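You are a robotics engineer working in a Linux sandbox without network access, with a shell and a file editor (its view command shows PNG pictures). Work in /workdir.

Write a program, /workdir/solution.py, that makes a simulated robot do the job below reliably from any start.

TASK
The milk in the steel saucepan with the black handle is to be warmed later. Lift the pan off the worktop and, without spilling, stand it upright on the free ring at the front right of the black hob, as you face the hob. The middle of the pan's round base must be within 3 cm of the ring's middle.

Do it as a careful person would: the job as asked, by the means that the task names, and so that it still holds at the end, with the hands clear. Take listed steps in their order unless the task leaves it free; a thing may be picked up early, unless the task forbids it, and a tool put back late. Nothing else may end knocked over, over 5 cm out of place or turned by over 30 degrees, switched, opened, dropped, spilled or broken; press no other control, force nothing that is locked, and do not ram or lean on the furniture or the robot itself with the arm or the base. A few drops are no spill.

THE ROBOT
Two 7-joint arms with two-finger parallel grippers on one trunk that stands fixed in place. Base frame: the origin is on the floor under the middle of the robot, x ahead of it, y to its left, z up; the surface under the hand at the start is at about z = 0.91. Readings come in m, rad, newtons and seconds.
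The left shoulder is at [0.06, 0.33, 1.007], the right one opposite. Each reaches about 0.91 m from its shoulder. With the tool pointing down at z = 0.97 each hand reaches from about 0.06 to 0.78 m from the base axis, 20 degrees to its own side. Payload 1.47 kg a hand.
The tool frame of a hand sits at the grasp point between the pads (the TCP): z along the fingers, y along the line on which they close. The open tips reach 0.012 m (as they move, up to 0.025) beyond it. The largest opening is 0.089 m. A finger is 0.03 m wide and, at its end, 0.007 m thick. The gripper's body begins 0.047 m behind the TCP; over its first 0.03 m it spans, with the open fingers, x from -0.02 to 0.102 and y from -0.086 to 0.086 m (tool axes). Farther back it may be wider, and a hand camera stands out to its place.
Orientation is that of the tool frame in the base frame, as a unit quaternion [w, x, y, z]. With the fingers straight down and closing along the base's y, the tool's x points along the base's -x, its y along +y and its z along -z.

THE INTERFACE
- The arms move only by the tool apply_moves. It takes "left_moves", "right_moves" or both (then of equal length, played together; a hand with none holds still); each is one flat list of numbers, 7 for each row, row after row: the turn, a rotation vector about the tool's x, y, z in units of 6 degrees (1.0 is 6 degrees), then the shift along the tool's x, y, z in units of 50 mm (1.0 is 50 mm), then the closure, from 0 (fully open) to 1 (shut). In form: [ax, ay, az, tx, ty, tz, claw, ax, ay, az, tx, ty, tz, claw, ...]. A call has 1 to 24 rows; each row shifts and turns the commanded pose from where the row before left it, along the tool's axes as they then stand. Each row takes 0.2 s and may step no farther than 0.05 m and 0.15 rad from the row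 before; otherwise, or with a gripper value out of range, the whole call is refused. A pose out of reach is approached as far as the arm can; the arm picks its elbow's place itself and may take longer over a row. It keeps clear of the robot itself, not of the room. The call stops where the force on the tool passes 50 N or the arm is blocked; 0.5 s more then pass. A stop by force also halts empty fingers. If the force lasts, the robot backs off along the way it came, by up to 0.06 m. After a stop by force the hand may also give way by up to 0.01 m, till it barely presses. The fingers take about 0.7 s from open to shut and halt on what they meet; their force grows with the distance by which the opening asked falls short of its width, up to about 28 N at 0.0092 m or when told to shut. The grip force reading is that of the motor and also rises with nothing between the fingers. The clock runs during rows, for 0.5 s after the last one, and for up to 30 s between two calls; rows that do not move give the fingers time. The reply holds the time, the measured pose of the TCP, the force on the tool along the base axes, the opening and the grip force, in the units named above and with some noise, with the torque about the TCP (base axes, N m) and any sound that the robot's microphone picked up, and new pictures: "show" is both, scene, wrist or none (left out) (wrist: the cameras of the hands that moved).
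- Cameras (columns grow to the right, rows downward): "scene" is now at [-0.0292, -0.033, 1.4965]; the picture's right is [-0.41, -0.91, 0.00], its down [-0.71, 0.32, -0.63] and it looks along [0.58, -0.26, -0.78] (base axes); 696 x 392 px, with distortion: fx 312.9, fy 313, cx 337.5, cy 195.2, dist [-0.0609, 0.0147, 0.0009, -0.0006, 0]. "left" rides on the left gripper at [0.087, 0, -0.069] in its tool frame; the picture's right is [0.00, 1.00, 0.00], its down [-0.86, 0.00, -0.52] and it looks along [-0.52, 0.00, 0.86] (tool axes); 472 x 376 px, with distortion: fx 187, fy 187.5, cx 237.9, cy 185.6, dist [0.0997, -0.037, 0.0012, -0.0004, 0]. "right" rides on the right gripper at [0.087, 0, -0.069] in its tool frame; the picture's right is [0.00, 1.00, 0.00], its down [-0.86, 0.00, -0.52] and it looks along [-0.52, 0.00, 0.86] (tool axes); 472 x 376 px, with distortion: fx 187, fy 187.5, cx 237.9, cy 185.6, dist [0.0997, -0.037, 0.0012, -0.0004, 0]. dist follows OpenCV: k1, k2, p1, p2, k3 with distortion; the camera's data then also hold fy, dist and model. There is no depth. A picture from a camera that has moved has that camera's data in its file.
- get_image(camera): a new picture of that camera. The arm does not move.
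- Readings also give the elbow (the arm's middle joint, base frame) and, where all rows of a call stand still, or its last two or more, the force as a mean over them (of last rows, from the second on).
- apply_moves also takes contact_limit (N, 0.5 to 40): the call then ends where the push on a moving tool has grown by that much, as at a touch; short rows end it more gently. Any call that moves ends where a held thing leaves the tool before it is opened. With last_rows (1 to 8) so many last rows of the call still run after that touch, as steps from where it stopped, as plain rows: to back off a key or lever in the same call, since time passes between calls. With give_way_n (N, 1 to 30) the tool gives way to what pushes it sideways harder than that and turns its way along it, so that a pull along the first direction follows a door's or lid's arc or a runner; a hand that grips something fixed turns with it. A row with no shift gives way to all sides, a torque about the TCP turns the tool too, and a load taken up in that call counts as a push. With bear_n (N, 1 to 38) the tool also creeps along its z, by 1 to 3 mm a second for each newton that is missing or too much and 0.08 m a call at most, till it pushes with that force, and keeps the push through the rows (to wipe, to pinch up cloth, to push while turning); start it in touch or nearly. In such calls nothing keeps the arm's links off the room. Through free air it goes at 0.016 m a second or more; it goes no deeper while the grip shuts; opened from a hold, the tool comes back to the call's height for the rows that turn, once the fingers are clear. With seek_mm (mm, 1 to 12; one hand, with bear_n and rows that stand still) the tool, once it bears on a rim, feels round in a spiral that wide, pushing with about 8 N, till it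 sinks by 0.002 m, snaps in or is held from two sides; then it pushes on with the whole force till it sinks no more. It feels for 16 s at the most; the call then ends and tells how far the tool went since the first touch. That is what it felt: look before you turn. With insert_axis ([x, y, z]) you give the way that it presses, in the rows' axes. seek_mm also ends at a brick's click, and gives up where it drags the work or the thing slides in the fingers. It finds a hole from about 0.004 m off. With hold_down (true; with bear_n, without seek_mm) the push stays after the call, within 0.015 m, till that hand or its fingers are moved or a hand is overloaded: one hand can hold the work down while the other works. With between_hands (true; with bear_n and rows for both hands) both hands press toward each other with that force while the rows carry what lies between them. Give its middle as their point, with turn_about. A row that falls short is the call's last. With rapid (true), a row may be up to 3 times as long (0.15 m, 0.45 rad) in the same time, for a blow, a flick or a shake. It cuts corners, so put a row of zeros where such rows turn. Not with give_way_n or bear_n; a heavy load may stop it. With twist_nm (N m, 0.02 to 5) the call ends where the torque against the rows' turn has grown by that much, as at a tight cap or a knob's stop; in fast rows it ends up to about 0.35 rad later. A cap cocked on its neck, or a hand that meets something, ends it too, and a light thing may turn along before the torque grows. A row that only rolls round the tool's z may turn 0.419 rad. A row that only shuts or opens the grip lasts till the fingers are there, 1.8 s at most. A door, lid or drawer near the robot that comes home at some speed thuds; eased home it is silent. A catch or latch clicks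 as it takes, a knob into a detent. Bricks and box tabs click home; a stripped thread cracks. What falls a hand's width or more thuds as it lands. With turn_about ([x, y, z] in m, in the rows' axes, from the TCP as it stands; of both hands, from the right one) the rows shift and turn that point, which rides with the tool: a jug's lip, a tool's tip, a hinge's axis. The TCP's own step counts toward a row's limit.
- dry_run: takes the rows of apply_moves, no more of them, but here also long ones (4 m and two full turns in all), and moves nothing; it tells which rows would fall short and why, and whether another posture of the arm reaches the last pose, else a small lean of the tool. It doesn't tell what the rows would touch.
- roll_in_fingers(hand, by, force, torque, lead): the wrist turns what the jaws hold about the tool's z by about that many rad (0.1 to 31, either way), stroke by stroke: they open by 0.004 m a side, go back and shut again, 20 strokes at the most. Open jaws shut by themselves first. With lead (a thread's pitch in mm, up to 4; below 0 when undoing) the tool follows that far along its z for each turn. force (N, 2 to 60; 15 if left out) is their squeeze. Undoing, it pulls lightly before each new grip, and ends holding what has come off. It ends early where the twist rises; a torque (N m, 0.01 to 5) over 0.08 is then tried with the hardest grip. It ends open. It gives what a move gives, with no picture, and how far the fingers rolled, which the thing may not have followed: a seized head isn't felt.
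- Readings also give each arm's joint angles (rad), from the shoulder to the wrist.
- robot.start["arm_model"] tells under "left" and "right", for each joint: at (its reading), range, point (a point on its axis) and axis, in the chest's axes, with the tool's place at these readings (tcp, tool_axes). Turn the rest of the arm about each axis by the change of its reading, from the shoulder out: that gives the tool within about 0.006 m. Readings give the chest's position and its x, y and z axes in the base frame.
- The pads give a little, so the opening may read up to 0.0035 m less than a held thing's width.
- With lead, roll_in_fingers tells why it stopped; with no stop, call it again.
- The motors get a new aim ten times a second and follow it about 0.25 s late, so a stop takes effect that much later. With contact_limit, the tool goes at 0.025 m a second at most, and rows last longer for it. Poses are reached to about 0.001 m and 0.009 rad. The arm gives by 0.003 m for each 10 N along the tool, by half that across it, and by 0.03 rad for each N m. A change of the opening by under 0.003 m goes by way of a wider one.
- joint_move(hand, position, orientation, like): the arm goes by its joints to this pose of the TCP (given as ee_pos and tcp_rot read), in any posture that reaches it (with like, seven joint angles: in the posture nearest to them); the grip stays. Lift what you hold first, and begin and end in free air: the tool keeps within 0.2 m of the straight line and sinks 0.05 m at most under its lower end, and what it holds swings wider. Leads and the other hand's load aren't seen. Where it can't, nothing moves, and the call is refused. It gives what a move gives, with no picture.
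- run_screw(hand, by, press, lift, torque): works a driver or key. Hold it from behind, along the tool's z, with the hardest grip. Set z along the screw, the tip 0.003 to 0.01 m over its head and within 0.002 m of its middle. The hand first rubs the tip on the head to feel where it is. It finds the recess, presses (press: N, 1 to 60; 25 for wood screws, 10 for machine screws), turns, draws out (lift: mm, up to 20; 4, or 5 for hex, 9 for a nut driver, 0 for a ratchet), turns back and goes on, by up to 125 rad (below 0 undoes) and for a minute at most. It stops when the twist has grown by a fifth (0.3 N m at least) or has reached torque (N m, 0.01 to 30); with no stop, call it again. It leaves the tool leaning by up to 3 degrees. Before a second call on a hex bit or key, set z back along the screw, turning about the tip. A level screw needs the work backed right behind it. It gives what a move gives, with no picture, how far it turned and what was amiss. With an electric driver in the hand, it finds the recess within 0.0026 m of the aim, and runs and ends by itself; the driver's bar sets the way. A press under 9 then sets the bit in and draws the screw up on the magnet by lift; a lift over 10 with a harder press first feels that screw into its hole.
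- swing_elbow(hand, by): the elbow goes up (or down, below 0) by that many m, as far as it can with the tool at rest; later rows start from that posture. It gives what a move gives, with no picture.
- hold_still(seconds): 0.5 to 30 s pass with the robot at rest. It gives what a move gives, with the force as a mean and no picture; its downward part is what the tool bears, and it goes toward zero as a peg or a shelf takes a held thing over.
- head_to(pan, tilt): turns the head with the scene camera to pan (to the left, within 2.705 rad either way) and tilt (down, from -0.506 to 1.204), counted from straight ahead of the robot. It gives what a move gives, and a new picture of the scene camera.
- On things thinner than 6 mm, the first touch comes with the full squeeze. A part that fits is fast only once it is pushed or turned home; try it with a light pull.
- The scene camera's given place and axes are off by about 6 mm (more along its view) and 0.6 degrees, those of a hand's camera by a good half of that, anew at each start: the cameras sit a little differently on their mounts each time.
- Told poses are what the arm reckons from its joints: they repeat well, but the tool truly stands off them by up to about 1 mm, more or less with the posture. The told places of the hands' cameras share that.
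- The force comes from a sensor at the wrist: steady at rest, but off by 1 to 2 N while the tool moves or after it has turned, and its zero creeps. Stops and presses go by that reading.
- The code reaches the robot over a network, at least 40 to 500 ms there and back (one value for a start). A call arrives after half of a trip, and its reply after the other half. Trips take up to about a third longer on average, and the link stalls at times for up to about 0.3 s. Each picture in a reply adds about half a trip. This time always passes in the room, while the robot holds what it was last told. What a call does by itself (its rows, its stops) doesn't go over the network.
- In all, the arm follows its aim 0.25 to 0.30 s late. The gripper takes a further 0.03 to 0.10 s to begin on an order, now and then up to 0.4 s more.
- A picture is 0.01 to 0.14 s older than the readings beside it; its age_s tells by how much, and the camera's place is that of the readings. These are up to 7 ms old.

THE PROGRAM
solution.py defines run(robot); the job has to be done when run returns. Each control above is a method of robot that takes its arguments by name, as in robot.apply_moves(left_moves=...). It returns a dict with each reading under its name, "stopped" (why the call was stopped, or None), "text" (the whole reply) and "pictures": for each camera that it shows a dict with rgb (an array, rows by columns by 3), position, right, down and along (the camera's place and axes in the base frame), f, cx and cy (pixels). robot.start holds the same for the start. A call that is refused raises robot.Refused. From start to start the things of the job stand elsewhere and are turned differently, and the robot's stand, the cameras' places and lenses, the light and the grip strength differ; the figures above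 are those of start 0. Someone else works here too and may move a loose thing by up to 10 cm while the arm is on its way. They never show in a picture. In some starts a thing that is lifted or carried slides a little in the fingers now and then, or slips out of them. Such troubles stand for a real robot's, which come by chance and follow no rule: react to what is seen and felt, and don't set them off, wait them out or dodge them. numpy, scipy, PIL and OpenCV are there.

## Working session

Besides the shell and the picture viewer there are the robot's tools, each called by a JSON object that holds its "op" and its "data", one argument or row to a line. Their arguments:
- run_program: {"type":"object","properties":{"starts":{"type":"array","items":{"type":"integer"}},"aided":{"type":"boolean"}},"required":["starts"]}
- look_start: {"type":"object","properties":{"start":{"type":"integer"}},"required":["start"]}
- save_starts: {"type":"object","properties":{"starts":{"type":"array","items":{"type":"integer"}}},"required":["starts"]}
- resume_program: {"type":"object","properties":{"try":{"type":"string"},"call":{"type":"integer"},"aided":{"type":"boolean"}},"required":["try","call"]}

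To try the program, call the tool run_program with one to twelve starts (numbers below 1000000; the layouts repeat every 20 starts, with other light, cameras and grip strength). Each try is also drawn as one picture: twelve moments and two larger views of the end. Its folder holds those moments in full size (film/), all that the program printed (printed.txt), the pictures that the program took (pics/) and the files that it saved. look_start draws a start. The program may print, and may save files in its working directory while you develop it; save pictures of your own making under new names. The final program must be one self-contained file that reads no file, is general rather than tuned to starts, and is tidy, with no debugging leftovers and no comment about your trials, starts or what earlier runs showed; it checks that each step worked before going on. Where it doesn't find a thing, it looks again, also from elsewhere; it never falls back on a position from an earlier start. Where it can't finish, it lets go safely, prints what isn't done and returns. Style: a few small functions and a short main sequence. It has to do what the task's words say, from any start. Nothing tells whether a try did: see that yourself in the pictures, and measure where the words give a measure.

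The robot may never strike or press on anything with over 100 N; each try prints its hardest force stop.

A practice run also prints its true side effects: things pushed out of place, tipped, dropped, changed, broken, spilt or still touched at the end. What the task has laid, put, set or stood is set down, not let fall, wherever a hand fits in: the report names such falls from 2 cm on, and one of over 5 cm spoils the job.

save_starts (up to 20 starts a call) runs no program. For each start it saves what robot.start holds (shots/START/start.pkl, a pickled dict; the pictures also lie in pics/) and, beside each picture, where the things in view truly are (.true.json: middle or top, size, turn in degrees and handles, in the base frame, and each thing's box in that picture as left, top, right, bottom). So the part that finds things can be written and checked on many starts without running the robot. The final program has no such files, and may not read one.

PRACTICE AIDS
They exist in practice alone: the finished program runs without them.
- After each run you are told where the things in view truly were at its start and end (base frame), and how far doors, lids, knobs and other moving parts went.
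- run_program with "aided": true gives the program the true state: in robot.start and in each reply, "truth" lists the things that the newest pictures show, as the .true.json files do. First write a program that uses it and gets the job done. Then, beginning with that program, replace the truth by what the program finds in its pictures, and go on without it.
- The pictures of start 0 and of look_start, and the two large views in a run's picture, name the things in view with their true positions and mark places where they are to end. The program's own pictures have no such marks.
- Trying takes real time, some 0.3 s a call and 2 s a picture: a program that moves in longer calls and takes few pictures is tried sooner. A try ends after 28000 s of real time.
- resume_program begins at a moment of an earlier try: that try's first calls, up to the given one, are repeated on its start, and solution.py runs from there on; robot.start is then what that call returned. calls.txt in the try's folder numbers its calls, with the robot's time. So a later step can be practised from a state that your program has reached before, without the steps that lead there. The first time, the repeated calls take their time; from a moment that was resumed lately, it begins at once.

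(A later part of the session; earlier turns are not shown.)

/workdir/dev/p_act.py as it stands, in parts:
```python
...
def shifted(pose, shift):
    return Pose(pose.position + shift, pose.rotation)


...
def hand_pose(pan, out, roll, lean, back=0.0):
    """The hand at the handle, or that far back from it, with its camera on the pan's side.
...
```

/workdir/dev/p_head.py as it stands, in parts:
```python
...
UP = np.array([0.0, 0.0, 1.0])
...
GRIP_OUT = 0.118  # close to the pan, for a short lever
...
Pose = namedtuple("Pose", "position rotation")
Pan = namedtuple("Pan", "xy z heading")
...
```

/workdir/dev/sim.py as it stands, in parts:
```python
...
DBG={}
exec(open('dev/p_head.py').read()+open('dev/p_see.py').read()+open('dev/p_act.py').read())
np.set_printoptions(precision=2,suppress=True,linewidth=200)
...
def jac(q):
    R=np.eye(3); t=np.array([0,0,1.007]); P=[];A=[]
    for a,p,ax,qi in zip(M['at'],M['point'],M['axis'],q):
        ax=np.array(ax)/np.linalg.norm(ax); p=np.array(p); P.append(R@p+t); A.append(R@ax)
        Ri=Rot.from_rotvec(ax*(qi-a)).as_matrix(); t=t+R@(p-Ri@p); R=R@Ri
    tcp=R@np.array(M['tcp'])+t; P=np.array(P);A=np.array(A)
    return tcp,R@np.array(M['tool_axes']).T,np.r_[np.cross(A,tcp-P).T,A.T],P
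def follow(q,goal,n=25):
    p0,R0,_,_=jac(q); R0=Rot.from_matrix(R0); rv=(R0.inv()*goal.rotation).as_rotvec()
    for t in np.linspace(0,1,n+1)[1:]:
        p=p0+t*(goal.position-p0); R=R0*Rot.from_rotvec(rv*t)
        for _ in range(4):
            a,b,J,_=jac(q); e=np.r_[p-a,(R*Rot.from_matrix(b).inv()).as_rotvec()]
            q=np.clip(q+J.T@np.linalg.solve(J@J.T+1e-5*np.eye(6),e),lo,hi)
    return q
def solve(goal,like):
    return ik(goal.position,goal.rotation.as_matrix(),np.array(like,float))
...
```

```bash
cd /workdir && cat > dev/sim2.py <<'E'
from sim import *
LIKE=[0.1,-0.2,-0.2,2.6,-1.0,-0.7,-1.1]
def err(q,g):
    a,b,_,_=jac(q); return np.linalg.norm(a-g.position)+0.1*(g.rotation*Rot.from_matrix(b).inv()).magnitude()
for xy,ring in (([0.637,-0.152],[0.627,0.079]),([0.497,-0.159],[0.527,0.079]),([0.591,-0.041],[0.627,0.179]),([0.72,-0.1],[0.627,0.129])):
  for entry in (12,25):
    pan=Pan(np.array(xy),0.91,-np.pi/2); hold=hand_pose(pan,GRIP_OUT,12,30); end=shifted(hold,np.r_[np.array(ring)-xy,0.006])
    q0=follow(np.array([0.15,-0.1,0,1.2,0,2.0,-1.4]),hand_pose(pan,0.012,70,30,0.173))
    before=hand_pose(pan,GRIP_OUT,entry,30,0.06); q,e=solve(shifted(before,0.09*UP),LIKE)
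    P=np.array([jac(q0+t*(q-q0))[0] for t in np.linspace(0,1,11)]); dev=P-np.linspace(P[0],P[-1],11)
    out=[q]
    for g in (before,hold,end): q=follow(q,g); out.append(q)
    print(xy,entry,'dev',np.round(dev[np.argmax(np.linalg.norm(dev,axis=1))],3).tolist(),*out[:3])
  back=Pose(end.position-end.rotation.apply([0,0,.06]),end.rotation); q=follow(q,back)
  print('      exit',*[follow(q,Pose(np.r_[back.position[:2],1.22],Rot.from_euler('z',y,degrees=True)*back.rotation))[[0,4,5,6]] for y in (0,20,40)])
for y in (-0.04,-0.1,-0.16,-0.22):
    o=[]
    for entry in (12,25,35):
      for lean in (30,42):
        for x in np.arange(0.52,0.36,-0.01):
            pan=Pan(np.array([x,y]),0.91,-np.pi/2); before=hand_pose(pan,GRIP_OUT,entry,lean,0.06); hold=hand_pose(pan,GRIP_OUT,12,lean)
            q,e=solve(shifted(before,0.09*UP),LIKE); q=follow(q,before,8); e+=err(q,before); q=follow(q,hold,8); e+=err(q,hold)
            if e>0.004: break
        o.append('%d/%d:%.2f'%(entry,lean,x+0.01))
    print(y,*o)
E
cd dev && sed -i "s#open('dev/#open('/workdir/dev/#g" sim.py && python3 sim2.py
```

```text
[0.637, -0.152] 12 dev [0.099, -0.125, 0.028] [-0.04  0.01 -0.34  2.37 -1.24 -0.86 -0.94] [-0.03  0.23 -0.32  2.49 -0.97 -1.05 -1.29] [ 0.02  0.38 -0.26  2.34 -0.85 -1.01 -1.29]
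[0.637, -0.152] 25 dev [0.107, -0.121, 0.084] [-0.03 -0.03 -0.31  2.12 -1.76 -0.69 -0.25] [-0.04  0.09 -0.31  2.38 -1.3  -0.73 -0.82] [ 0.02  0.38 -0.26  2.34 -0.85 -1.01 -1.29]
      exit [ 0.46  0.13 -0.15 -1.81] [ 0.38 -1.77 -0.71 -0.13] [ 0.2  -1.77 -1.16 -0.17]
[0.497, -0.159] 12 dev [0.106, -0.141, 0.036] [-0.16 -0.44 -0.43  2.76 -1.53 -0.85 -0.9 ] [-0.12 -0.11 -0.47  2.95 -1.17 -1.09 -1.44] [ 0.    0.08 -0.36  2.84 -0.9  -1.13 -1.5 ]
[0.497, -0.159] 25 dev [0.117, -0.126, 0.1] [-0.36 -0.46 -0.16  2.52 -1.9  -0.8  -0.25] [-0.3  -0.32 -0.27  2.81 -1.5  -0.77 -0.86] [-0.18  0.07 -0.17  2.85 -0.9  -1.12 -1.51]
      exit [ 0.29  0.34 -0.07 -1.85] [ 1.33 -0.83  0.06 -1.38] [ 0.44 -1.8  -1.06 -0.28]
[0.591, -0.041] 12 dev [0.08, -0.068, -0.001] [ 0.09 -0.23 -0.1   2.66 -0.78 -0.66 -1.22] [ 0.09  0.06 -0.03  2.75 -0.48 -0.97 -1.54] [ 0.14  0.25  0.01  2.57 -0.39 -0.96 -1.58]
[0.591, -0.041] 25 dev [0.099, -0.082, 0.067] [-0.04 -0.25 -0.02  2.33 -1.68 -0.44 -0.18] [-0.12 -0.12  0.14  2.67 -0.78 -0.57 -1.11] [-0.05  0.25  0.21  2.57 -0.36 -0.94 -1.64]
      exit [ 0.43  1.91 -0.44 -3.05] [-0.   -2.02 -0.45  0.16] [-0.06 -2.11 -0.83  0.07]
[0.72, -0.1] 12 dev [0.097, -0.105, 0.025] [ 0.01  0.21 -0.21  2.12 -1.11 -0.74 -0.92] [ 0.05  0.39 -0.22  2.22 -0.83 -0.91 -1.23] [ 0.07  0.55 -0.18  2.02 -0.77 -0.85 -1.22]
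[0.72, -0.1] 25 dev [0.11, -0.105, 0.094] [ 0.19  0.22 -0.4   1.8  -1.75 -0.63 -0.08] [ 0.16  0.31 -0.36  2.08 -1.23 -0.65 -0.68] [ 0.23  0.58 -0.37  2.01 -0.78 -0.91 -1.12]
      exit [ 1.28  2.03 -0.34 -3.05] [ 0.71 -1.77 -0.62 -0.07] [ 0.44 -1.71 -1.12 -0.13]
-0.04 12/30:0.47 12/42:0.42 25/30:0.41 25/42:0.39 35/30:0.41 35/42:0.39
-0.1 12/30:0.47 12/42:0.37 25/30:0.42 25/42:0.37 35/30:0.42 35/42:0.37
-0.16 12/30:0.40 12/42:0.37 25/30:0.40 25/42:0.37 35/30:0.40 35/42:0.37
-0.22 12/30:0.37 12/42:0.37 25/30:0.37 25/42:0.37 35/30:0.37 35/42:0.37
```

```bash
cd /workdir && cat > dev/sim3.py <<'E'
from sim import *
LIKE=[0.1,-0.3,-0.1,2.1,-1.7,-0.8,-0.2]
def err(q,g):
    a,b,_,_=jac(q); return np.linalg.norm(a-g.position)+0.1*(g.rotation*Rot.from_matrix(b).inv()).magnitude()
for xy,hd in (([0.637,-0.152],-90),([0.497,-0.159],-90),([0.591,-0.041],-90),([0.72,-0.1],-90),([0.42,-0.1],-90),([0.55,-0.25],-90),([0.62,0.16],-90),([0.52,0.06],-105),([0.55,-0.1],-115),([0.55,-0.1],-65)):
  for yaw in (15,30):
    pan=Pan(np.array(xy),0.91,np.radians(hd)); hold=hand_pose(pan,GRIP_OUT,12,30); look=hand_pose(pan,0.012,70,30,0.173)
    q0=follow(follow(np.array([0.15,-0.1,0,1.2,0,2.0,-1.4]),look),shifted(look,0.135*UP),8)
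    before=hand_pose(pan,GRIP_OUT,22,30,0.06); top=Pose(np.r_[before.position[:2],1.24],Rot.from_euler('z',yaw,degrees=True)*hold.rotation)
    q,e=solve(top,LIKE)
    P=np.array([jac(q0+t*(q-q0))[0] for t in np.linspace(0,1,11)]); dev=P-np.linspace(P[0],P[-1],11)
    out=[q]
    for g in (before,hold): q=follow(q,g,15); out.append(q); e+=err(q,g)
    print(xy,hd,yaw,'dev',np.round(dev[np.argmax(np.linalg.norm(dev,axis=1))],2).tolist(),'minz %.2f e %.3f'%(P[:,2].min(),e),np.round(out[0],1),np.round(out[2],1))
E
cd dev && python3 sim3.py
```

```text
[0.637, -0.152] -90 15 dev [0.14, -0.15, 0.17] minz 1.24 e 0.000 [-0.2  0.1 -0.3  1.6 -1.8 -1.2 -0.2] [-0.   0.4 -0.2  2.3 -0.9 -1.  -1.3]
[0.637, -0.152] -90 30 dev [0.17, -0.13, 0.21] minz 1.24 e 0.001 [-0.3  0.4 -0.2  1.3 -1.8 -1.5 -0.2] [-0.1  0.4 -0.1  2.3 -0.8 -1.  -1.3]
[0.497, -0.159] -90 15 dev [0.15, -0.15, 0.17] minz 1.24 e 0.000 [-0.1 -0.3 -0.4  2.1 -2.  -1.2 -0.2] [ 0.   0.1 -0.4  2.8 -0.9 -1.1 -1.5]
[0.497, -0.159] -90 30 dev [0.18, -0.14, 0.19] minz 1.24 e 0.000 [-0.2 -0.1 -0.4  1.9 -1.9 -1.5 -0.3] [-0.1  0.1 -0.3  2.8 -0.9 -1.1 -1.5]
[0.591, -0.041] -90 15 dev [0.14, -0.11, 0.15] minz 1.24 e 0.000 [ 0.  -0.1 -0.2  1.9 -1.8 -0.9 -0.1] [ 0.1  0.2  0.1  2.6 -0.4 -1.  -1.6]
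[0.591, -0.041] -90 30 dev [0.17, -0.1, 0.17] minz 1.24 e 0.000 [-0.   0.1 -0.2  1.7 -1.8 -1.2 -0.2] [ 0.1  0.2  0.   2.6 -0.4 -1.  -1.6]
[0.72, -0.1] -90 15 dev [0.14, -0.14, 0.19] minz 1.24 e 0.001 [-0.1  0.4 -0.2  1.2 -1.8 -1.1  0. ] [ 0.1  0.5 -0.2  2.  -0.8 -0.9 -1.2]
[0.72, -0.1] -90 30 dev [0.14, -0.13, 0.26] minz 1.24 e 0.016 [-0.2  0.8 -0.3  0.5 -1.7 -1.4  0.2] [ 0.1  0.6 -0.2  2.  -0.8 -0.9 -1.2]
[0.42, -0.1] -90 15 dev [0.15, -0.13, 0.19] minz 1.24 e 0.001 [-0.1 -0.6 -0.3  2.3 -2.  -1.1 -0.1] [ 0.1 -0.2 -0.1  3.2 -0.6 -1.1 -1.6]
[0.42, -0.1] -90 30 dev [0.18, -0.12, 0.19] minz 1.24 e 0.001 [-0.  -0.4 -0.4  2.2 -2.  -1.3 -0.2] [ 0.  -0.2 -0.1  3.2 -0.6 -1.1 -1.6]
[0.55, -0.25] -90 15 dev [0.14, -0.19, 0.18] minz 1.24 e 0.000 [-0.3  0.1 -0.4  1.7 -1.8 -1.4 -0.3] [-0.2  0.3 -0.4  2.5 -1.2 -1.2 -1.3]
[0.55, -0.25] -90 30 dev [0.18, -0.14, 0.22] minz 1.24 e 0.001 [-0.8  0.3  0.1  1.4 -1.9 -1.6 -0.3] [-0.7  0.3  0.2  2.5 -1.2 -1.1 -1.4]
[0.62, 0.16] -90 15 dev [0.13, -0.04, 0.2] minz 1.23 e 0.001 [ 0.4  0.1 -0.   1.6 -2.2 -0.4  0.4] [ 0.3  0.5  0.5  2.1  0.4 -0.8 -2.1]
[0.62, 0.16] -90 30 dev [0.16, -0.03, 0.19] minz 1.23 e 0.000 [ 0.3  0.2 -0.1  1.5 -1.9 -0.8  0.1] [ 0.7  0.5 -0.   2.2  0.3 -0.8 -1.8]
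[0.52, 0.06] -105 15 dev [0.09, -0.05, 0.2] minz 1.24 e 0.000 [-0.4 -0.7  0.5  2.1 -2.  -0.6  0.5] [ 0.  -0.2  0.7  2.5 -2.3  0.5  1. ]
[0.52, 0.06] -105 30 dev [0.13, -0.05, 0.15] minz 1.24 e 0.000 [-0.  -0.5  0.2  2.2 -1.9 -0.6  0.1] [-0.9 -1.2  1.4  2.7 -0.4 -0.7 -0.2]
[0.55, -0.1] -115 15 dev [0.09, -0.09, 0.18] minz 1.24 e 0.000 [-0.4 -0.7  0.2  2.3 -2.  -0.7  0.4] [ 0.4 -0.4 -0.1  2.7 -2.5  0.5  1. ]
[0.55, -0.1] -115 30 dev [0.12, -0.1, 0.16] minz 1.24 e 0.000 [-0.1 -0.6 -0.1  2.2 -2.  -0.8  0.1] [-1.2 -1.1  1.4  2.9 -0.3 -0.9 -0.5]
[0.55, -0.1] -65 15 dev [0.2, -0.14, 0.22] minz 1.24 e 0.001 [-0.2  0.4 -0.2  1.2 -1.8 -1.5 -0.2] [-0.2  0.5 -0.1  2.1 -1.4 -1.1 -1.1]
[0.55, -0.1] -65 30 dev [0.21, 0.03, 0.27] minz 1.24 e 0.021 [-0.5  0.9  0.8  0.5 -2.5 -1.6  0.2] [-1.2  1.   1.2  2.  -2.2 -0.4 -0.8]
```

```bash
cd /workdir; ls; ls dev; cat dev/build.sh; cat dev/p_head.py; cat dev/p_act.py
```

```text
dev
pics
runs
shots
solution.py
start0
a1.py
base.py
build.sh
cal.py
cams.py
crop.py
e1.py
e2.py
e3.py
e4.py
exp.sh
g1.py
ik.py
ik2.py
m_left_0.png
m_left_12.png
m_right_0.png
m_right_12.png
m_scene_0.png
m_scene_12.png
m_scene_18.png
m_scene_6.png
mont.py
p_act.py
p_head.py
p_log.py
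p_see.py
q.sh
short.py
sim.py
sim2.py
sim3.py
stage.py
summ.py
t1.py
t2.py
tab.py
vis0.py
x1.py
x2.py
z.png
z.py
z2.png
#!/bin/bash
cd /workdir
if [ "$1" = final ]; then cat dev/p_head.py dev/p_see.py dev/p_act.py | grep -v 'DBG\[' > solution.py
else cat dev/p_head.py dev/p_see.py dev/p_act.py dev/p_log.py > solution.py; fi
python3 -c "import ast;ast.parse(open('solution.py').read())" && wc -l solution.py
"""Carry a pan of milk by its handle to the front right ring of the hob.

Pinched from above, the rounded handle would swivel between the pads. So the right hand
comes from the side and takes it with one finger below it and one on top.
"""
from collections import namedtuple

import cv2
import numpy as np
from scipy.ndimage import map_coordinates, maximum_filter
from scipy.optimize import minimize
from scipy.spatial.transform import Rotation

UP = np.array([0.0, 0.0, 1.0])
WORKTOP_Z = 0.91
HOB_Z = WORKTOP_Z + 0.006

# The pan's shape (m), measured from the middle of its base.
RIM_RADIUS, RIM_HEIGHT, MILK_HEIGHT = 0.068, 0.0715, 0.031
HANDLE_OUT = np.array([0.089, 0.105, 0.125, 0.145, 0.165, 0.205, 0.219])
HANDLE_HALF_WIDTH = np.array([0.0125, 0.0118, 0.0128, 0.0148, 0.0155, 0.0140, 0.0050])
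HANDLE_HALF_THICKNESS = 0.0093
HANDLE_ROOT_HEIGHT, HANDLE_SLOPE = 0.033, 0.27

# Postures that keep the hands out of the head's view, and where the head looks (pan, tilt).
LEFT_PARK = np.array([0.28, 0.48, 1.22])
STANDBY = {"position": [0.42, -0.27, 1.28], "orientation": [0, 0.5 ** 0.5, 0.5 ** 0.5, 0],
           "like": [0.2, -0.2, 0.0, 1.2, 0.0, 2.1, -1.4]}
CLEAR_Z = 1.24
HEAD_ANGLES = [(0.0, 0.8), (-0.35, 0.8), (0.35, 0.8), (0.0, 1.05), (0.0, 0.55)]

# The hand at the handle; for roll and lean (degrees) see hand_pose.
LOOK_ROLLS = (70, 55, 85)
ENTRY_ROLL, GRIP_ROLL = 32, 12  # any flatter, and the wrist would be down on the worktop
LEANS = (30, 36, 42, 23)
GRIP_OUT = 0.118  # close to the pan, for a short lever
GRIP_SHORT = 0.003  # short of the handle's axis, so that it lies on the middle of the pads
AJAR = 0.42  # the closure that lets the lower finger pass between handle and worktop

LIFT = 0.035
BORNE = 4.0  # N; with more than this on the hand, the pan hangs free
CLOSE_ENOUGH = 0.018  # leaves room for the camera's error within the 3 cm asked
ATTEMPTS = 6

# Top views cover this part of the worktop (base x and y, m).
CELL = 0.002
GRID = np.stack(np.meshgrid(np.arange(0.2, 1.0, CELL), np.arange(-0.65, 0.75, CELL), indexing="ij"), -1)

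Pose = namedtuple("Pose", "position rotation")
Pan = namedtuple("Pan", "xy z heading")
Hob = namedtuple("Hob", "outline ring")



# ---------------------------------------------------------------- moving

class Setback(Exception):
    """A step did not work."""


def line(start, end, count, closure):
    """So many rows of a straight, eased move between two poses."""
    shift, turn = end.position - start.position, (start.rotation.inv() * end.rotation).as_rotvec()
    ticks = np.linspace(0, 1, count + 1)
    ticks = ticks * ticks * (3 - 2 * ticks)
    rows = []
    for begin, part in zip(ticks, np.diff(ticks)):
        tool = start.rotation * Rotation.from_rotvec(begin * turn)
        rows.append([*(part * turn / np.radians(6)), *tool.inv().apply(part * shift / 0.05), closure])
    return rows


def shifted(pose, shift):
    return Pose(pose.position + shift, pose.rotation)


class Arm:
    """One arm, with its latest readings."""

    def __init__(self, robot, side):
        self.robot, self.side, self.reply = robot, side, robot.start
        self.closure, self.empty_force = 0.0, 0.0

    def read(self, name):
        return np.asarray(self.reply[f"{self.side}_{name}"], float)

    @property
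    def pose(self):
        return Pose(self.read("ee_pos"), Rotation.from_quat(np.roll(self.read("tcp_rot"), -1)))

    def moves(self, rows):
        return {f"{self.side}_moves": np.ravel(rows).tolist()}

    def can_reach(self, *poses):
        rows = [line(start, end, 1, self.closure) for start, end in zip([self.pose, *poses], poses)]
        return "every row is in reach" in self.robot.dry_run(**self.moves(rows))["text"]

    def move(self, goal, step=0.04, **options):
        """Go to the pose, by that much a row at most. Tells whether the hand got there."""
        start = self.pose
        steps = max(np.linalg.norm(goal.position - start.position) / step,
                    (start.rotation.inv() * goal.rotation).magnitude() / 0.13)
        rows = line(start, goal, int(1.5 * steps) + 1, self.closure)
        for first in range(0, len(rows), 24):
            self.reply = self.robot.apply_moves(**self.moves(rows[first:first + 24]), **options)
            if self.reply["stopped"]:
                return False
        return np.linalg.norm(self.pose.position - goal.position) < 0.008

    def grip(self, closure, stages=1):
        closures, self.closure = np.linspace(self.closure, closure, stages + 1)[1:], closure
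        self.reply = self.robot.apply_moves(**self.moves([[0] * 6 + [c] for c in [*closures, closure, closure]]))

    def load(self):
        """The weight that the hand bears (N)."""
        self.reply = self.robot.hold_still(seconds=0.5)
        return self.empty_force - self.read("contact_force")[2]

    def tare(self):
        self.empty_force -= self.load()


def hand_pose(pan, out, roll, lean, back=0.0):
    """The hand at the handle, or that far back from it, with its camera on the pan's side.

    With no roll the fingers come level from the side, with 90 degrees from above.
    The lean points them toward the pan, which keeps the camera off its wall.
    """
    along, across, through = handle_axes(pan.heading)
    square = Rotation.from_matrix(np.column_stack([-along, through, across]))
    rotation = square * Rotation.from_euler("XY", [roll, lean], degrees=True)
    return Pose(handle_point(pan, out) - GRIP_SHORT * across - rotation.apply([0, 0, back]), rotation)


# ---------------------------------------------------------------- the steps

def stand_by(arm):
    """Lift the right hand straight up, then take it out of the head's view by its joints."""
    position, rotation = arm.pose
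    high = np.r_[position[:2], max(position[2], CLEAR_Z)]
    tops = [Pose(high, Rotation.from_euler("z", yaw, degrees=True) * rotation) for yaw in (0, 20, 40, -20)]
    arm.move(next(filter(arm.can_reach, tops), tops[0]))
    if arm.pose.position[2] > CLEAR_Z - 0.1:
        arm.reply = arm.robot.joint_move(hand=arm.side, **STANDBY)
    if np.linalg.norm(arm.pose.position - STANDBY["position"]) > 0.03:
        raise Setback("the right hand did not get clear")


def clear_view(left, right):
    left.move(Pose(LEFT_PARK, left.pose.rotation))
    if np.linalg.norm(left.pose.position - LEFT_PARK) > 0.1:
        raise Setback("the left hand did not get clear")
    stand_by(right)


def look(robot, camera):
    return View(robot.get_image(camera=camera)["pictures"][camera])


def search(robot, find, name):
    """Look for something with the head, from one angle after another."""
    for angle, tilt in HEAD_ANGLES:
        found = find(View(robot.head_to(pan=angle, tilt=tilt)["pictures"]["scene"]))
        if found is not None:
            return found
    raise Setback(f"the {name} is not to be seen")


def check_unmoved(robot, seen):
    now = find_rim(look(robot, "scene"), seen.z, seen.xy)
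    if now is None or np.linalg.norm(now - seen.xy) > 0.008:
        raise Setback("the pan is no longer where it was")


def measure_closely(arm, seen):
    """The pan as the hand's camera finds it from above, which is truer than the head's view."""
    for roll in LOOK_ROLLS:
        arm.move(hand_pose(seen, 0.012, roll, 30, back=0.173))
        check_unmoved(arm.robot, seen)
        pan = find_pan(look(arm.robot, arm.side), seen.z, seen.xy)
        if pan is not None:
            return pan
    raise Setback("the hand's camera does not find the pan")


def plan_way_in(arm, pan):
    """Two poses in reach: just before the handle, and round it."""
    for lean in LEANS:
        way = [hand_pose(pan, GRIP_OUT, ENTRY_ROLL, lean, back=0.06), hand_pose(pan, GRIP_OUT, GRIP_ROLL, lean)]
        if arm.can_reach(*way):
            return way
    raise Setback("the handle is out of reach")


def grips_handle(arm):
    return abs(arm.read("finger_gap") - 2 * HANDLE_HALF_THICKNESS) < 0.005


def take_handle(arm, seen):
    before, hold = plan_way_in(arm, measure_closely(arm, seen))
    arm.grip(AJAR)
    for pose, options in ((before, {"step": 0.02}), (hold, {"contact_limit": 5})):
        if not arm.move(pose, **options):
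            raise Setback("the fingers did not get round the handle")
        check_unmoved(arm.robot, seen)
    arm.tare()
    arm.grip(1.0)
    if not grips_handle(arm):
        raise Setback("the fingers did not shut on the handle")


def carry(arm, shift, rotation, step):
    """Move the held pan in short legs, and feel after each that it still hangs in the fingers."""
    start, legs = Pose(arm.pose.position, rotation), int(np.linalg.norm(shift) / 0.1) + 1
    for leg in range(1, legs + 1):
        arrived = arm.move(shifted(start, shift * leg / legs), step)
        if arm.load() < BORNE or not grips_handle(arm):
            raise Setback("the pan has slipped in the fingers")
        if not arrived:
            raise Setback("the carry fell short")


def bring_over_ring(arm, seen, ring):
    rotation = arm.pose.rotation
    carry(arm, LIFT * UP, rotation, 0.006)
    carry(arm, np.r_[ring - seen.xy, 0], rotation, 0.012)
    for _ in range(3):
        middle = find_rim(look(arm.robot, "scene"), seen.z + LIFT - 0.003, ring)
        if middle is None or np.linalg.norm(ring - middle) < 0.005:
            return
        carry(arm, np.r_[ring - middle, 0], rotation, 0.008)


def set_down(arm):
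    """Lower the pan by touch until what is under it takes its weight."""
    position, rotation = arm.pose
    lowest = Pose(np.r_[position[:2], WORKTOP_Z + HANDLE_ROOT_HEIGHT + HANDLE_SLOPE * GRIP_OUT - 0.002], rotation)
    for _ in range(6):
        if arm.move(lowest, step=0.003, contact_limit=3) and arm.load() > BORNE or arm.load() < BORNE:
            return


def draw_back(arm):
    """Slide the fingers off the handle, more steeply if the elbow cannot fold far enough."""
    position, rotation = arm.pose
    steeper = [rotation * Rotation.from_euler("x", pitch, degrees=True) for pitch in (0, 20, 35)]
    backs = [Pose(position - tool.apply([0, 0, 0.06]), tool) for tool in steeper]
    arm.move(next(filter(arm.can_reach, backs), backs[0]), step=0.02)
    if np.linalg.norm(arm.pose.position - position) < 0.04:
        raise Setback("the hand cannot get away from the handle")


def let_go(arm):
    """Set down whatever is held, open slowly and take the hand away."""
    if arm.closure > AJAR and arm.read("finger_gap") > 0.008:
        set_down(arm)
        arm.grip(AJAR, stages=6)
    if arm.closure > 0:
        draw_back(arm)
    stand_by(arm)
    arm.grip(0.0)


def run(robot):
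    left, right = Arm(robot, "left"), Arm(robot, "right")
    try:
        clear_view(left, right)
        hob = search(robot, find_hob, "hob")
        for attempts_left in range(ATTEMPTS, -1, -1):
            seen = search(robot, lambda view: find_standing_pan(view, hob), "pan")
            miss = np.linalg.norm(seen.xy - hob.ring)
            if miss < CLOSE_ENOUGH:
                print(f"Done: the pan stands {1000 * miss:.0f} mm from the middle of the ring.")
                return
            if not attempts_left:
                raise Setback(f"the pan stands {100 * miss:.1f} cm from the middle of the ring")
            try:
                take_handle(right, seen)
                bring_over_ring(right, seen, hob.ring)
            except (Setback, robot.Refused) as why:
                print(f"Starting over: {why}.")
            let_go(right)
    except (Setback, robot.Refused) as why:
        print(f"Not done: {why}.")
```

```bash
cd /workdir; cat dev/p_see.py; cat dev/p_log.py; cat dev/summ.py; cat dev/q.sh
```

```text
# ---------------------------------------------------------------- seeing

class View:
    """A picture whose shade (log brightness, 0 for white) can be read at points in the room."""

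    def __init__(self, picture):
        self.camera = picture
        self.eye = np.asarray(picture["position"], float)
        value = cv2.GaussianBlur(np.asarray(picture["rgb"], np.float32), (0, 0), 0.6).max(axis=2) + 8
        self.image = np.log(value / np.percentile(value, 80))

    def pixels(self, points):
        camera, ray = self.camera, points - self.eye
        depth = np.maximum(ray @ camera["along"], 1e-6)
        x, y = (np.clip(ray @ camera[axis] / depth, -2, 2) for axis in ("right", "down"))
        k1, k2, p1, p2, k3 = camera.get("dist", np.zeros(5))
        r2 = np.minimum(x * x + y * y, 2.5)
        radial = 1 + r2 * (k1 + r2 * (k2 + r2 * k3))
        u = x * radial + 2 * p1 * x * y + p2 * (r2 + 2 * x * x)
        v = y * radial + 2 * p2 * x * y + p1 * (r2 + 2 * y * y)
        return np.stack([camera["cy"] + camera.get("fy", camera["f"]) * v, camera["cx"] + camera["f"] * u])

    def shade(self, points):
        """The shade at these points; nan where they are out of the picture."""
        return map_coordinates(self.image, self.pixels(points), order=1, cval=np.nan)

    def from_above(self, z):
        return self.shade(np.dstack([GRID, np.full(GRID.shape[:2], z)]))

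    def edges(self, points, normals, tangents, half):
        """From 0 to 1 at each point: how much more the shade steps across an outline than along it."""
        reach = 1.3 * np.linalg.norm(points - self.eye, axis=-1, keepdims=True) / self.camera["f"]
        a, b, c, d = self.shade(points + reach * np.array([normals + tangents, normals - tangents,
                                                           -normals + tangents, -normals - tangents]))
        step = np.maximum(np.nan_to_num(np.abs(a + b - c - d) - np.abs(a - b + c - d)) / 2, 0)
        return step / (step + half)


def level(angle):
    return np.stack([np.cos(angle), np.sin(angle), np.zeros_like(angle)], -1)


def unit(vectors):
    return vectors / np.linalg.norm(vectors, axis=-1, keepdims=True)


def circle_kernel(radius):
    """Weights that average round a circle, and each cell's direction from its middle."""
    half = int(radius / CELL) + 4
    i, j = np.mgrid[-half:half + 1, -half:half + 1]
    weight = np.exp(-0.5 * (np.hypot(i, j) - radius / CELL) ** 2)
    return weight / weight.sum(), np.arctan2(j, i)


def peaks(score, count):
    """The cells of the highest peaks, best first."""
    cells = np.argwhere((score == maximum_filter(score, 15)) & (score > 0))
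    return [tuple(cell) for cell in cells[np.argsort(-score[tuple(cells.T)])[:count]]]


def find_hob(view):
    """The big black plate, with the middle of the ring in its front right quarter; or None."""
    top = np.nan_to_num(view.from_above(HOB_Z)).astype(np.float32)
    plain = cv2.medianBlur(cv2.morphologyEx(top, cv2.MORPH_OPEN, np.ones((7, 7))), 5)
    dark = cv2.morphologyEx(np.uint8(plain < -0.85), cv2.MORPH_OPEN, np.ones((25, 25)))
    contours = cv2.findContours(dark, cv2.RETR_EXTERNAL, cv2.CHAIN_APPROX_SIMPLE)[0]
    if not contours:
        return None
    hull = cv2.convexHull(max(contours, key=cv2.contourArea))
    if cv2.contourArea(hull) * CELL ** 2 < 0.18:
        return None
    middle_column, middle_row = cv2.minAreaRect(hull)[0]
    plate = cv2.fillConvexPoly(np.zeros_like(dark), hull, 1)
    lines = np.clip((top - plain) / 0.4, 0, 1) * plate
    score = np.max([cv2.filter2D(lines, -1, circle_kernel(r)[0]) for r in np.arange(0.06, 0.115, CELL)], axis=0)
    score[int(middle_row):] = score[:, int(middle_column):] = 0
    for cell in peaks(score * plate, 1):
        DBG['ring']=score[cell],cv2.contourArea(hull) * CELL ** 2
        if score[cell] > 0.35:
            return Hob(np.float32(GRID[hull[:, 0, 1], hull[:, 0, 0]]), GRID[cell])
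    return None


def handle_point(pan, out):
    """The point on the handle's axis that lies so far out from the pan's middle."""
    slanted = level(pan.heading) + HANDLE_SLOPE * UP
    return np.r_[pan.xy, pan.z + HANDLE_ROOT_HEIGHT] + np.multiply.outer(out, slanted)


def handle_axes(heading):
    """Unit vectors along the handle, level across it, and up through it."""
    along = unit(level(heading) + HANDLE_SLOPE * UP)
    across = level(heading + np.pi / 2)
    return along, across, np.cross(along, across)


def rim_match(view, pan):
    """How well the picture shows the rim there, from 0 to 1."""
    angles = np.linspace(0, 2 * np.pi, 90, endpoint=False)
    points = np.r_[pan.xy, pan.z + RIM_HEIGHT] + RIM_RADIUS * level(angles)
    return view.edges(points, level(angles), level(angles + np.pi / 2), 0.12).mean()


def milk_contrast(view, pan):
    """How much lighter the picture is where the milk should be than on the far wall above it."""
    away = pan.xy - view.eye[:2]
    arc = RIM_RADIUS * level(np.arctan2(away[1], away[0]) + np.linspace(-0.7, 0.7, 15))
    milk = view.shade(np.r_[pan.xy, pan.z + MILK_HEIGHT] + 0.55 * arc)
    wall = view.shade(np.r_[pan.xy, pan.z + (MILK_HEIGHT + RIM_HEIGHT) / 2] + 0.93 * arc)
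    return np.median(np.nan_to_num(milk - wall))


def handle_match(view, pan):
    """How well the picture shows the black handle there, from 0 to 1."""
    along, across, through = handle_axes(pan.heading)
    out = np.linspace(HANDLE_OUT[0] + 0.005, HANDLE_OUT[-2], 20)
    axis = handle_point(pan, out)
    side = unit(np.cross(along, axis - view.eye))
    half = np.hypot(np.interp(out, HANDLE_OUT, HANDLE_HALF_WIDTH) * (side @ across),
                    HANDLE_HALF_THICKNESS * (side @ through))[:, None]
    black = np.clip((-0.4 - np.nan_to_num(view.shade(axis))) / 0.3, 0, 1)
    one, other = (view.edges(axis + sign * half * side, side, along, 0.3) for sign in (1, -1))
    collar = handle_point(pan, HANDLE_OUT[0]) + np.linspace(-0.003, 0.003, 3)[:, None] * side[0]
    return 0.85 * np.mean(black * np.sqrt(one * other)) + 0.15 * view.edges(collar, along[None], side[:1], 0.3).mean()


def polish(match, guess, steps):
    """Climb from the guess to the nearest best match."""
    simplex = guess + np.vstack([np.zeros(len(steps)), np.diag(steps)])
    best = minimize(lambda p: -match(p), guess, method="Nelder-Mead",
                    options={"initial_simplex": simplex, "xatol": 2e-4, "fatol": 1e-3})
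    return best.x, -best.fun


def rim_candidates(view, base_z, near=None):
    """The middles of the roundest pan-sized outlines that have milk inside."""
    top = view.from_above(base_z + RIM_HEIGHT)
    gx, gy = np.nan_to_num(np.gradient(top))
    slope = np.hypot(gx, gy)
    strength, direction = slope / (slope + 0.04), np.arctan2(gy, gx)
    weight, angle = circle_kernel(RIM_RADIUS)
    score = sum(cv2.filter2D(strength * wave(2 * direction), -1, weight * wave(2 * angle))
                for wave in (np.cos, np.sin))
    score[cv2.blur(np.nan_to_num(top, nan=-2), (35, 35)) < -0.55] = 0
    if near is not None:
        score[np.linalg.norm(GRID - near, axis=-1) > 0.08] = 0
    middles = [GRID[cell] for cell in peaks(score, 15)]
    return [xy for xy in middles if milk_contrast(view, Pan(xy, base_z, 0.0)) > 0.07][:3]


def find_rim(view, base_z, near):
    """The middle of the pan, by its rim alone, if it is close to where it is expected; or None."""
    fits = [polish(lambda xy: rim_match(view, Pan(xy, base_z, 0.0)), guess, [0.002, 0.002])
            for guess in rim_candidates(view, base_z, near)]
    xy, match = max(fits, key=lambda fit: fit[1], default=(None, 0))
    DBG['rim']=match
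    return xy if match > 0.33 else None


def find_pan(view, base_z, near=None):
    """The pan, by its rim and handle together; or None."""
    def match(p):
        pan = Pan(p[:2], base_z, p[2])
        return (rim_match(view, pan) + handle_match(view, pan)) / 2

    fits = []
    for xy in rim_candidates(view, base_z, near):
        heading = max(np.radians(np.arange(-180, 180, 1.5)), key=lambda a: handle_match(view, Pan(xy, base_z, a)))
        fits.append(polish(match, np.r_[xy, heading], [0.003, 0.003, 0.02]))
    best, _ = max(fits, key=lambda fit: fit[1], default=(np.zeros(3), 0))
    pan = Pan(best[:2], base_z, best[2])
    DBG['pan']=rim_match(view, pan),handle_match(view, pan),sorted([f[1] for f in fits])[::-1][:2]
    return pan if rim_match(view, pan) > 0.3 and handle_match(view, pan) > 0.3 else None



def find_standing_pan(view, hob):
    """The pan, whether it stands on the worktop or on the hob; or None."""
    pan = find_pan(view, WORKTOP_Z)
    if pan is not None and cv2.pointPolygonTest(hob.outline, pan.xy.tolist(), True) > -0.02:
        return find_pan(view, HOB_Z, pan.xy)
    return pan


DBG = {}
class Logged:
    def __init__(s, robot):
        s._r = robot; s.start = robot.start; s.Refused = robot.Refused; s.f = open('log.txt', 'w'); s.prev = {}
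        s.note('start', {}, robot.start)
    def note(s, name, kw, L):
        import inspect
        who = [f.function for f in inspect.stack()[2:7] if f.function not in ('play', 'advance', 'move', 'call', 'look', '<module>')][:2]
        if DBG: s.f.write('      dbg %s\n' % {k: np.round(np.hstack([np.ravel(x) for x in v]) if isinstance(v, tuple) else v, 3).tolist() for k, v in DBG.items()}); DBG.clear()
        k = {a: (len(b) // 7 if a.endswith('moves') else b) for a, b in kw.items() if a not in ('like', 'orientation', 'position')}
        t = '%5.1f %s %s %s' % (L.get('time_s', -1), '<'.join(who), name, list(k.values()))
        if name not in ('get_image', 'head_to', 'dry_run') and 'left_moves' not in kw:
            t += ' p%s F%s T%s gap %s/%s q%s' % (np.round(L['right_ee_pos'], 3).tolist(), np.round(L['right_contact_force'], 1).tolist(), np.round(L['right_torque'], 2).tolist(), L['right_finger_gap'], L['right_gripper_force'], np.round(L['right_joint angles'], 1).tolist())
        if name == 'dry_run': t += ' ' + L['text'][:150]
        if L.get('stopped'): t += ' STOP ' + L['stopped'][:200]
        for l in L.get('text', '').splitlines():
            if any(w in l.lower() for w in ('sound', 'heard', 'short', 'thud', 'reach')) and name != 'dry_run': t += ' TXT ' + l[:200]
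        s.f.write(t.replace(', ', ',') + '\n')
        T = L.get('truth') or []
        for th in (T['things'] if isinstance(T, dict) else T):
            if th['name'] == 'milk pan':
                hd = np.radians(th['yaw']); v = np.r_[np.array(th['handles'][0]) - 0.16 * np.array([np.cos(hd), np.sin(hd), 0]), th['yaw'], th.get('tilt', 0)]
            else:
                v = np.array(th.get('middle', th.get('top', [0])))
            if th['name'] in s.prev and np.abs(v - s.prev[th['name']]).max() > 0.0015 or (th['name'] not in s.prev and th['name'] in ('milk pan', 'hob front right ring')):
                s.f.write('      TRUE %s %s %s\n' % (th['name'], np.round(v, 3).tolist(), {a: b for a, b in th.items() if a not in ('name', 'box', 'size', 'handles', 'yaw', 'middle', 'top')} or ''))
                s.prev[th['name']] = v
            s.prev.setdefault(th['name'], v)
        s.f.flush()
    def __getattr__(s, name):
        def call(**kw):
            try:
                L = getattr(s._r, name)(**kw)
            except s.Refused as e:
                s.f.write('REFUSED %s %s\n' % (name, e)); s.f.flush(); raise
            s.note(name, kw, L); return L
        return call
def _spy(name):
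    f = globals()[name]
    def g(*a, **k):
        out = f(*a, **k)
        if out is not None: DBG[name + str(len(DBG))] = (out.ring if name == 'find_hob' else out if name == 'find_rim' else np.r_[out.xy, np.degrees(out.heading)])
        return out
    globals()[name] = g
for _n in ('find_hob', 'find_rim', 'find_pan'): _spy(_n)
_run = run
def run(robot):
    r = Logged(robot)
    try: _run(r)
    finally: r.note('end', {}, robot.hold_still(seconds=0.5))
import sys,re,glob,ast,numpy as np
for d in sorted(sum([glob.glob(a) for a in sys.argv[1:]],[])):
    L=open(d+'/log.txt').read().splitlines(); pan=ring=None; werr=[]; ev=[]; tilt=0; last=''; q4=0; gaps=[]; sc=[]; low=9
    for l in L:
        m=re.match(r'\s+TRUE (.*?) (\[.*?\])',l)
        if m:
            v=np.array(ast.literal_eval(m[2]))
            if m[1]=='milk pan':
                if pan is not None and not any(k in last for k in('carry','set_down','grip','load')): ev.append('PAN %s at %s'%(np.round(v-pan,3).tolist(),last[:45]))
                pan=v; tilt=max(tilt,v[4])
            elif 'ring' in m[1]: ring=v
            else: ev.append('%s->%s at %s'%(m[1],v,last[:30]))
        elif l.startswith('      dbg'):
            D=ast.literal_eval(l[10:].replace('nan','0'))
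            if "['right']" in last and 'get_image' in last:
                for k in D:
                    if k.startswith('find_pan') and pan is not None: werr.append(np.round(np.r_[(np.array(D[k][:2])-pan[:2])*1000,D[k][2]-pan[3]],0).tolist())
            if 'pan' in D: sc.append('%.2f/%.2f'%tuple(D['pan'][:2]))
        else:
            last=l
            if 'dry_run' in l and 'every row' not in l: ev.append(l[:170])
            if 'STOP' in l and 'set_down' not in l or 'TXT' in l or 'REFUSED' in l: ev.append(l[:50]+'..'+l[l.find('STOP'):][:70]+(l[l.find('TXT'):][:90] if 'TXT' in l else ''))
            m=re.search(r'gap ([\d.]+)/([\d.]+) q(\[.*?\])',l)
            if m:
                q4=max(q4,ast.literal_eval(m[3])[3])
                if 'carry' in l: gaps.append(float(m[1])); gf=m[2]
    err=np.round((pan[:2]-ring[:2])*1000,0) if pan is not None and ring is not None else None
    print(d[5:],'err',err,'yaw',pan is not None and pan[3],'tilt',tilt,'wrist',werr,'gap',gaps and (min(gaps),max(gaps),gf),'q4',q4,' '.join(sc),'|',' '.join(open(d+'/printed.txt').read().split('\n'))[:200].replace('the pan stands ','').replace(' from the middle of the ring',''))
    for e in ev: print('     ',e)
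#!/bin/bash
for d in $@; do echo "$d" | tr '\n' ' '; grep -E 'joint_move|measure_closely.*apply|grip<take|grip<let|draw_back.*apply|stand_by<let.*apply' $d/log.txt | sed -E 's/^ *[0-9.]+ ([a-z]{3}).* q(\[[^]]*\]).*/\1\2/' | sed -n '1,2p;4,7p' | tr '\n' ' '; echo; done
```

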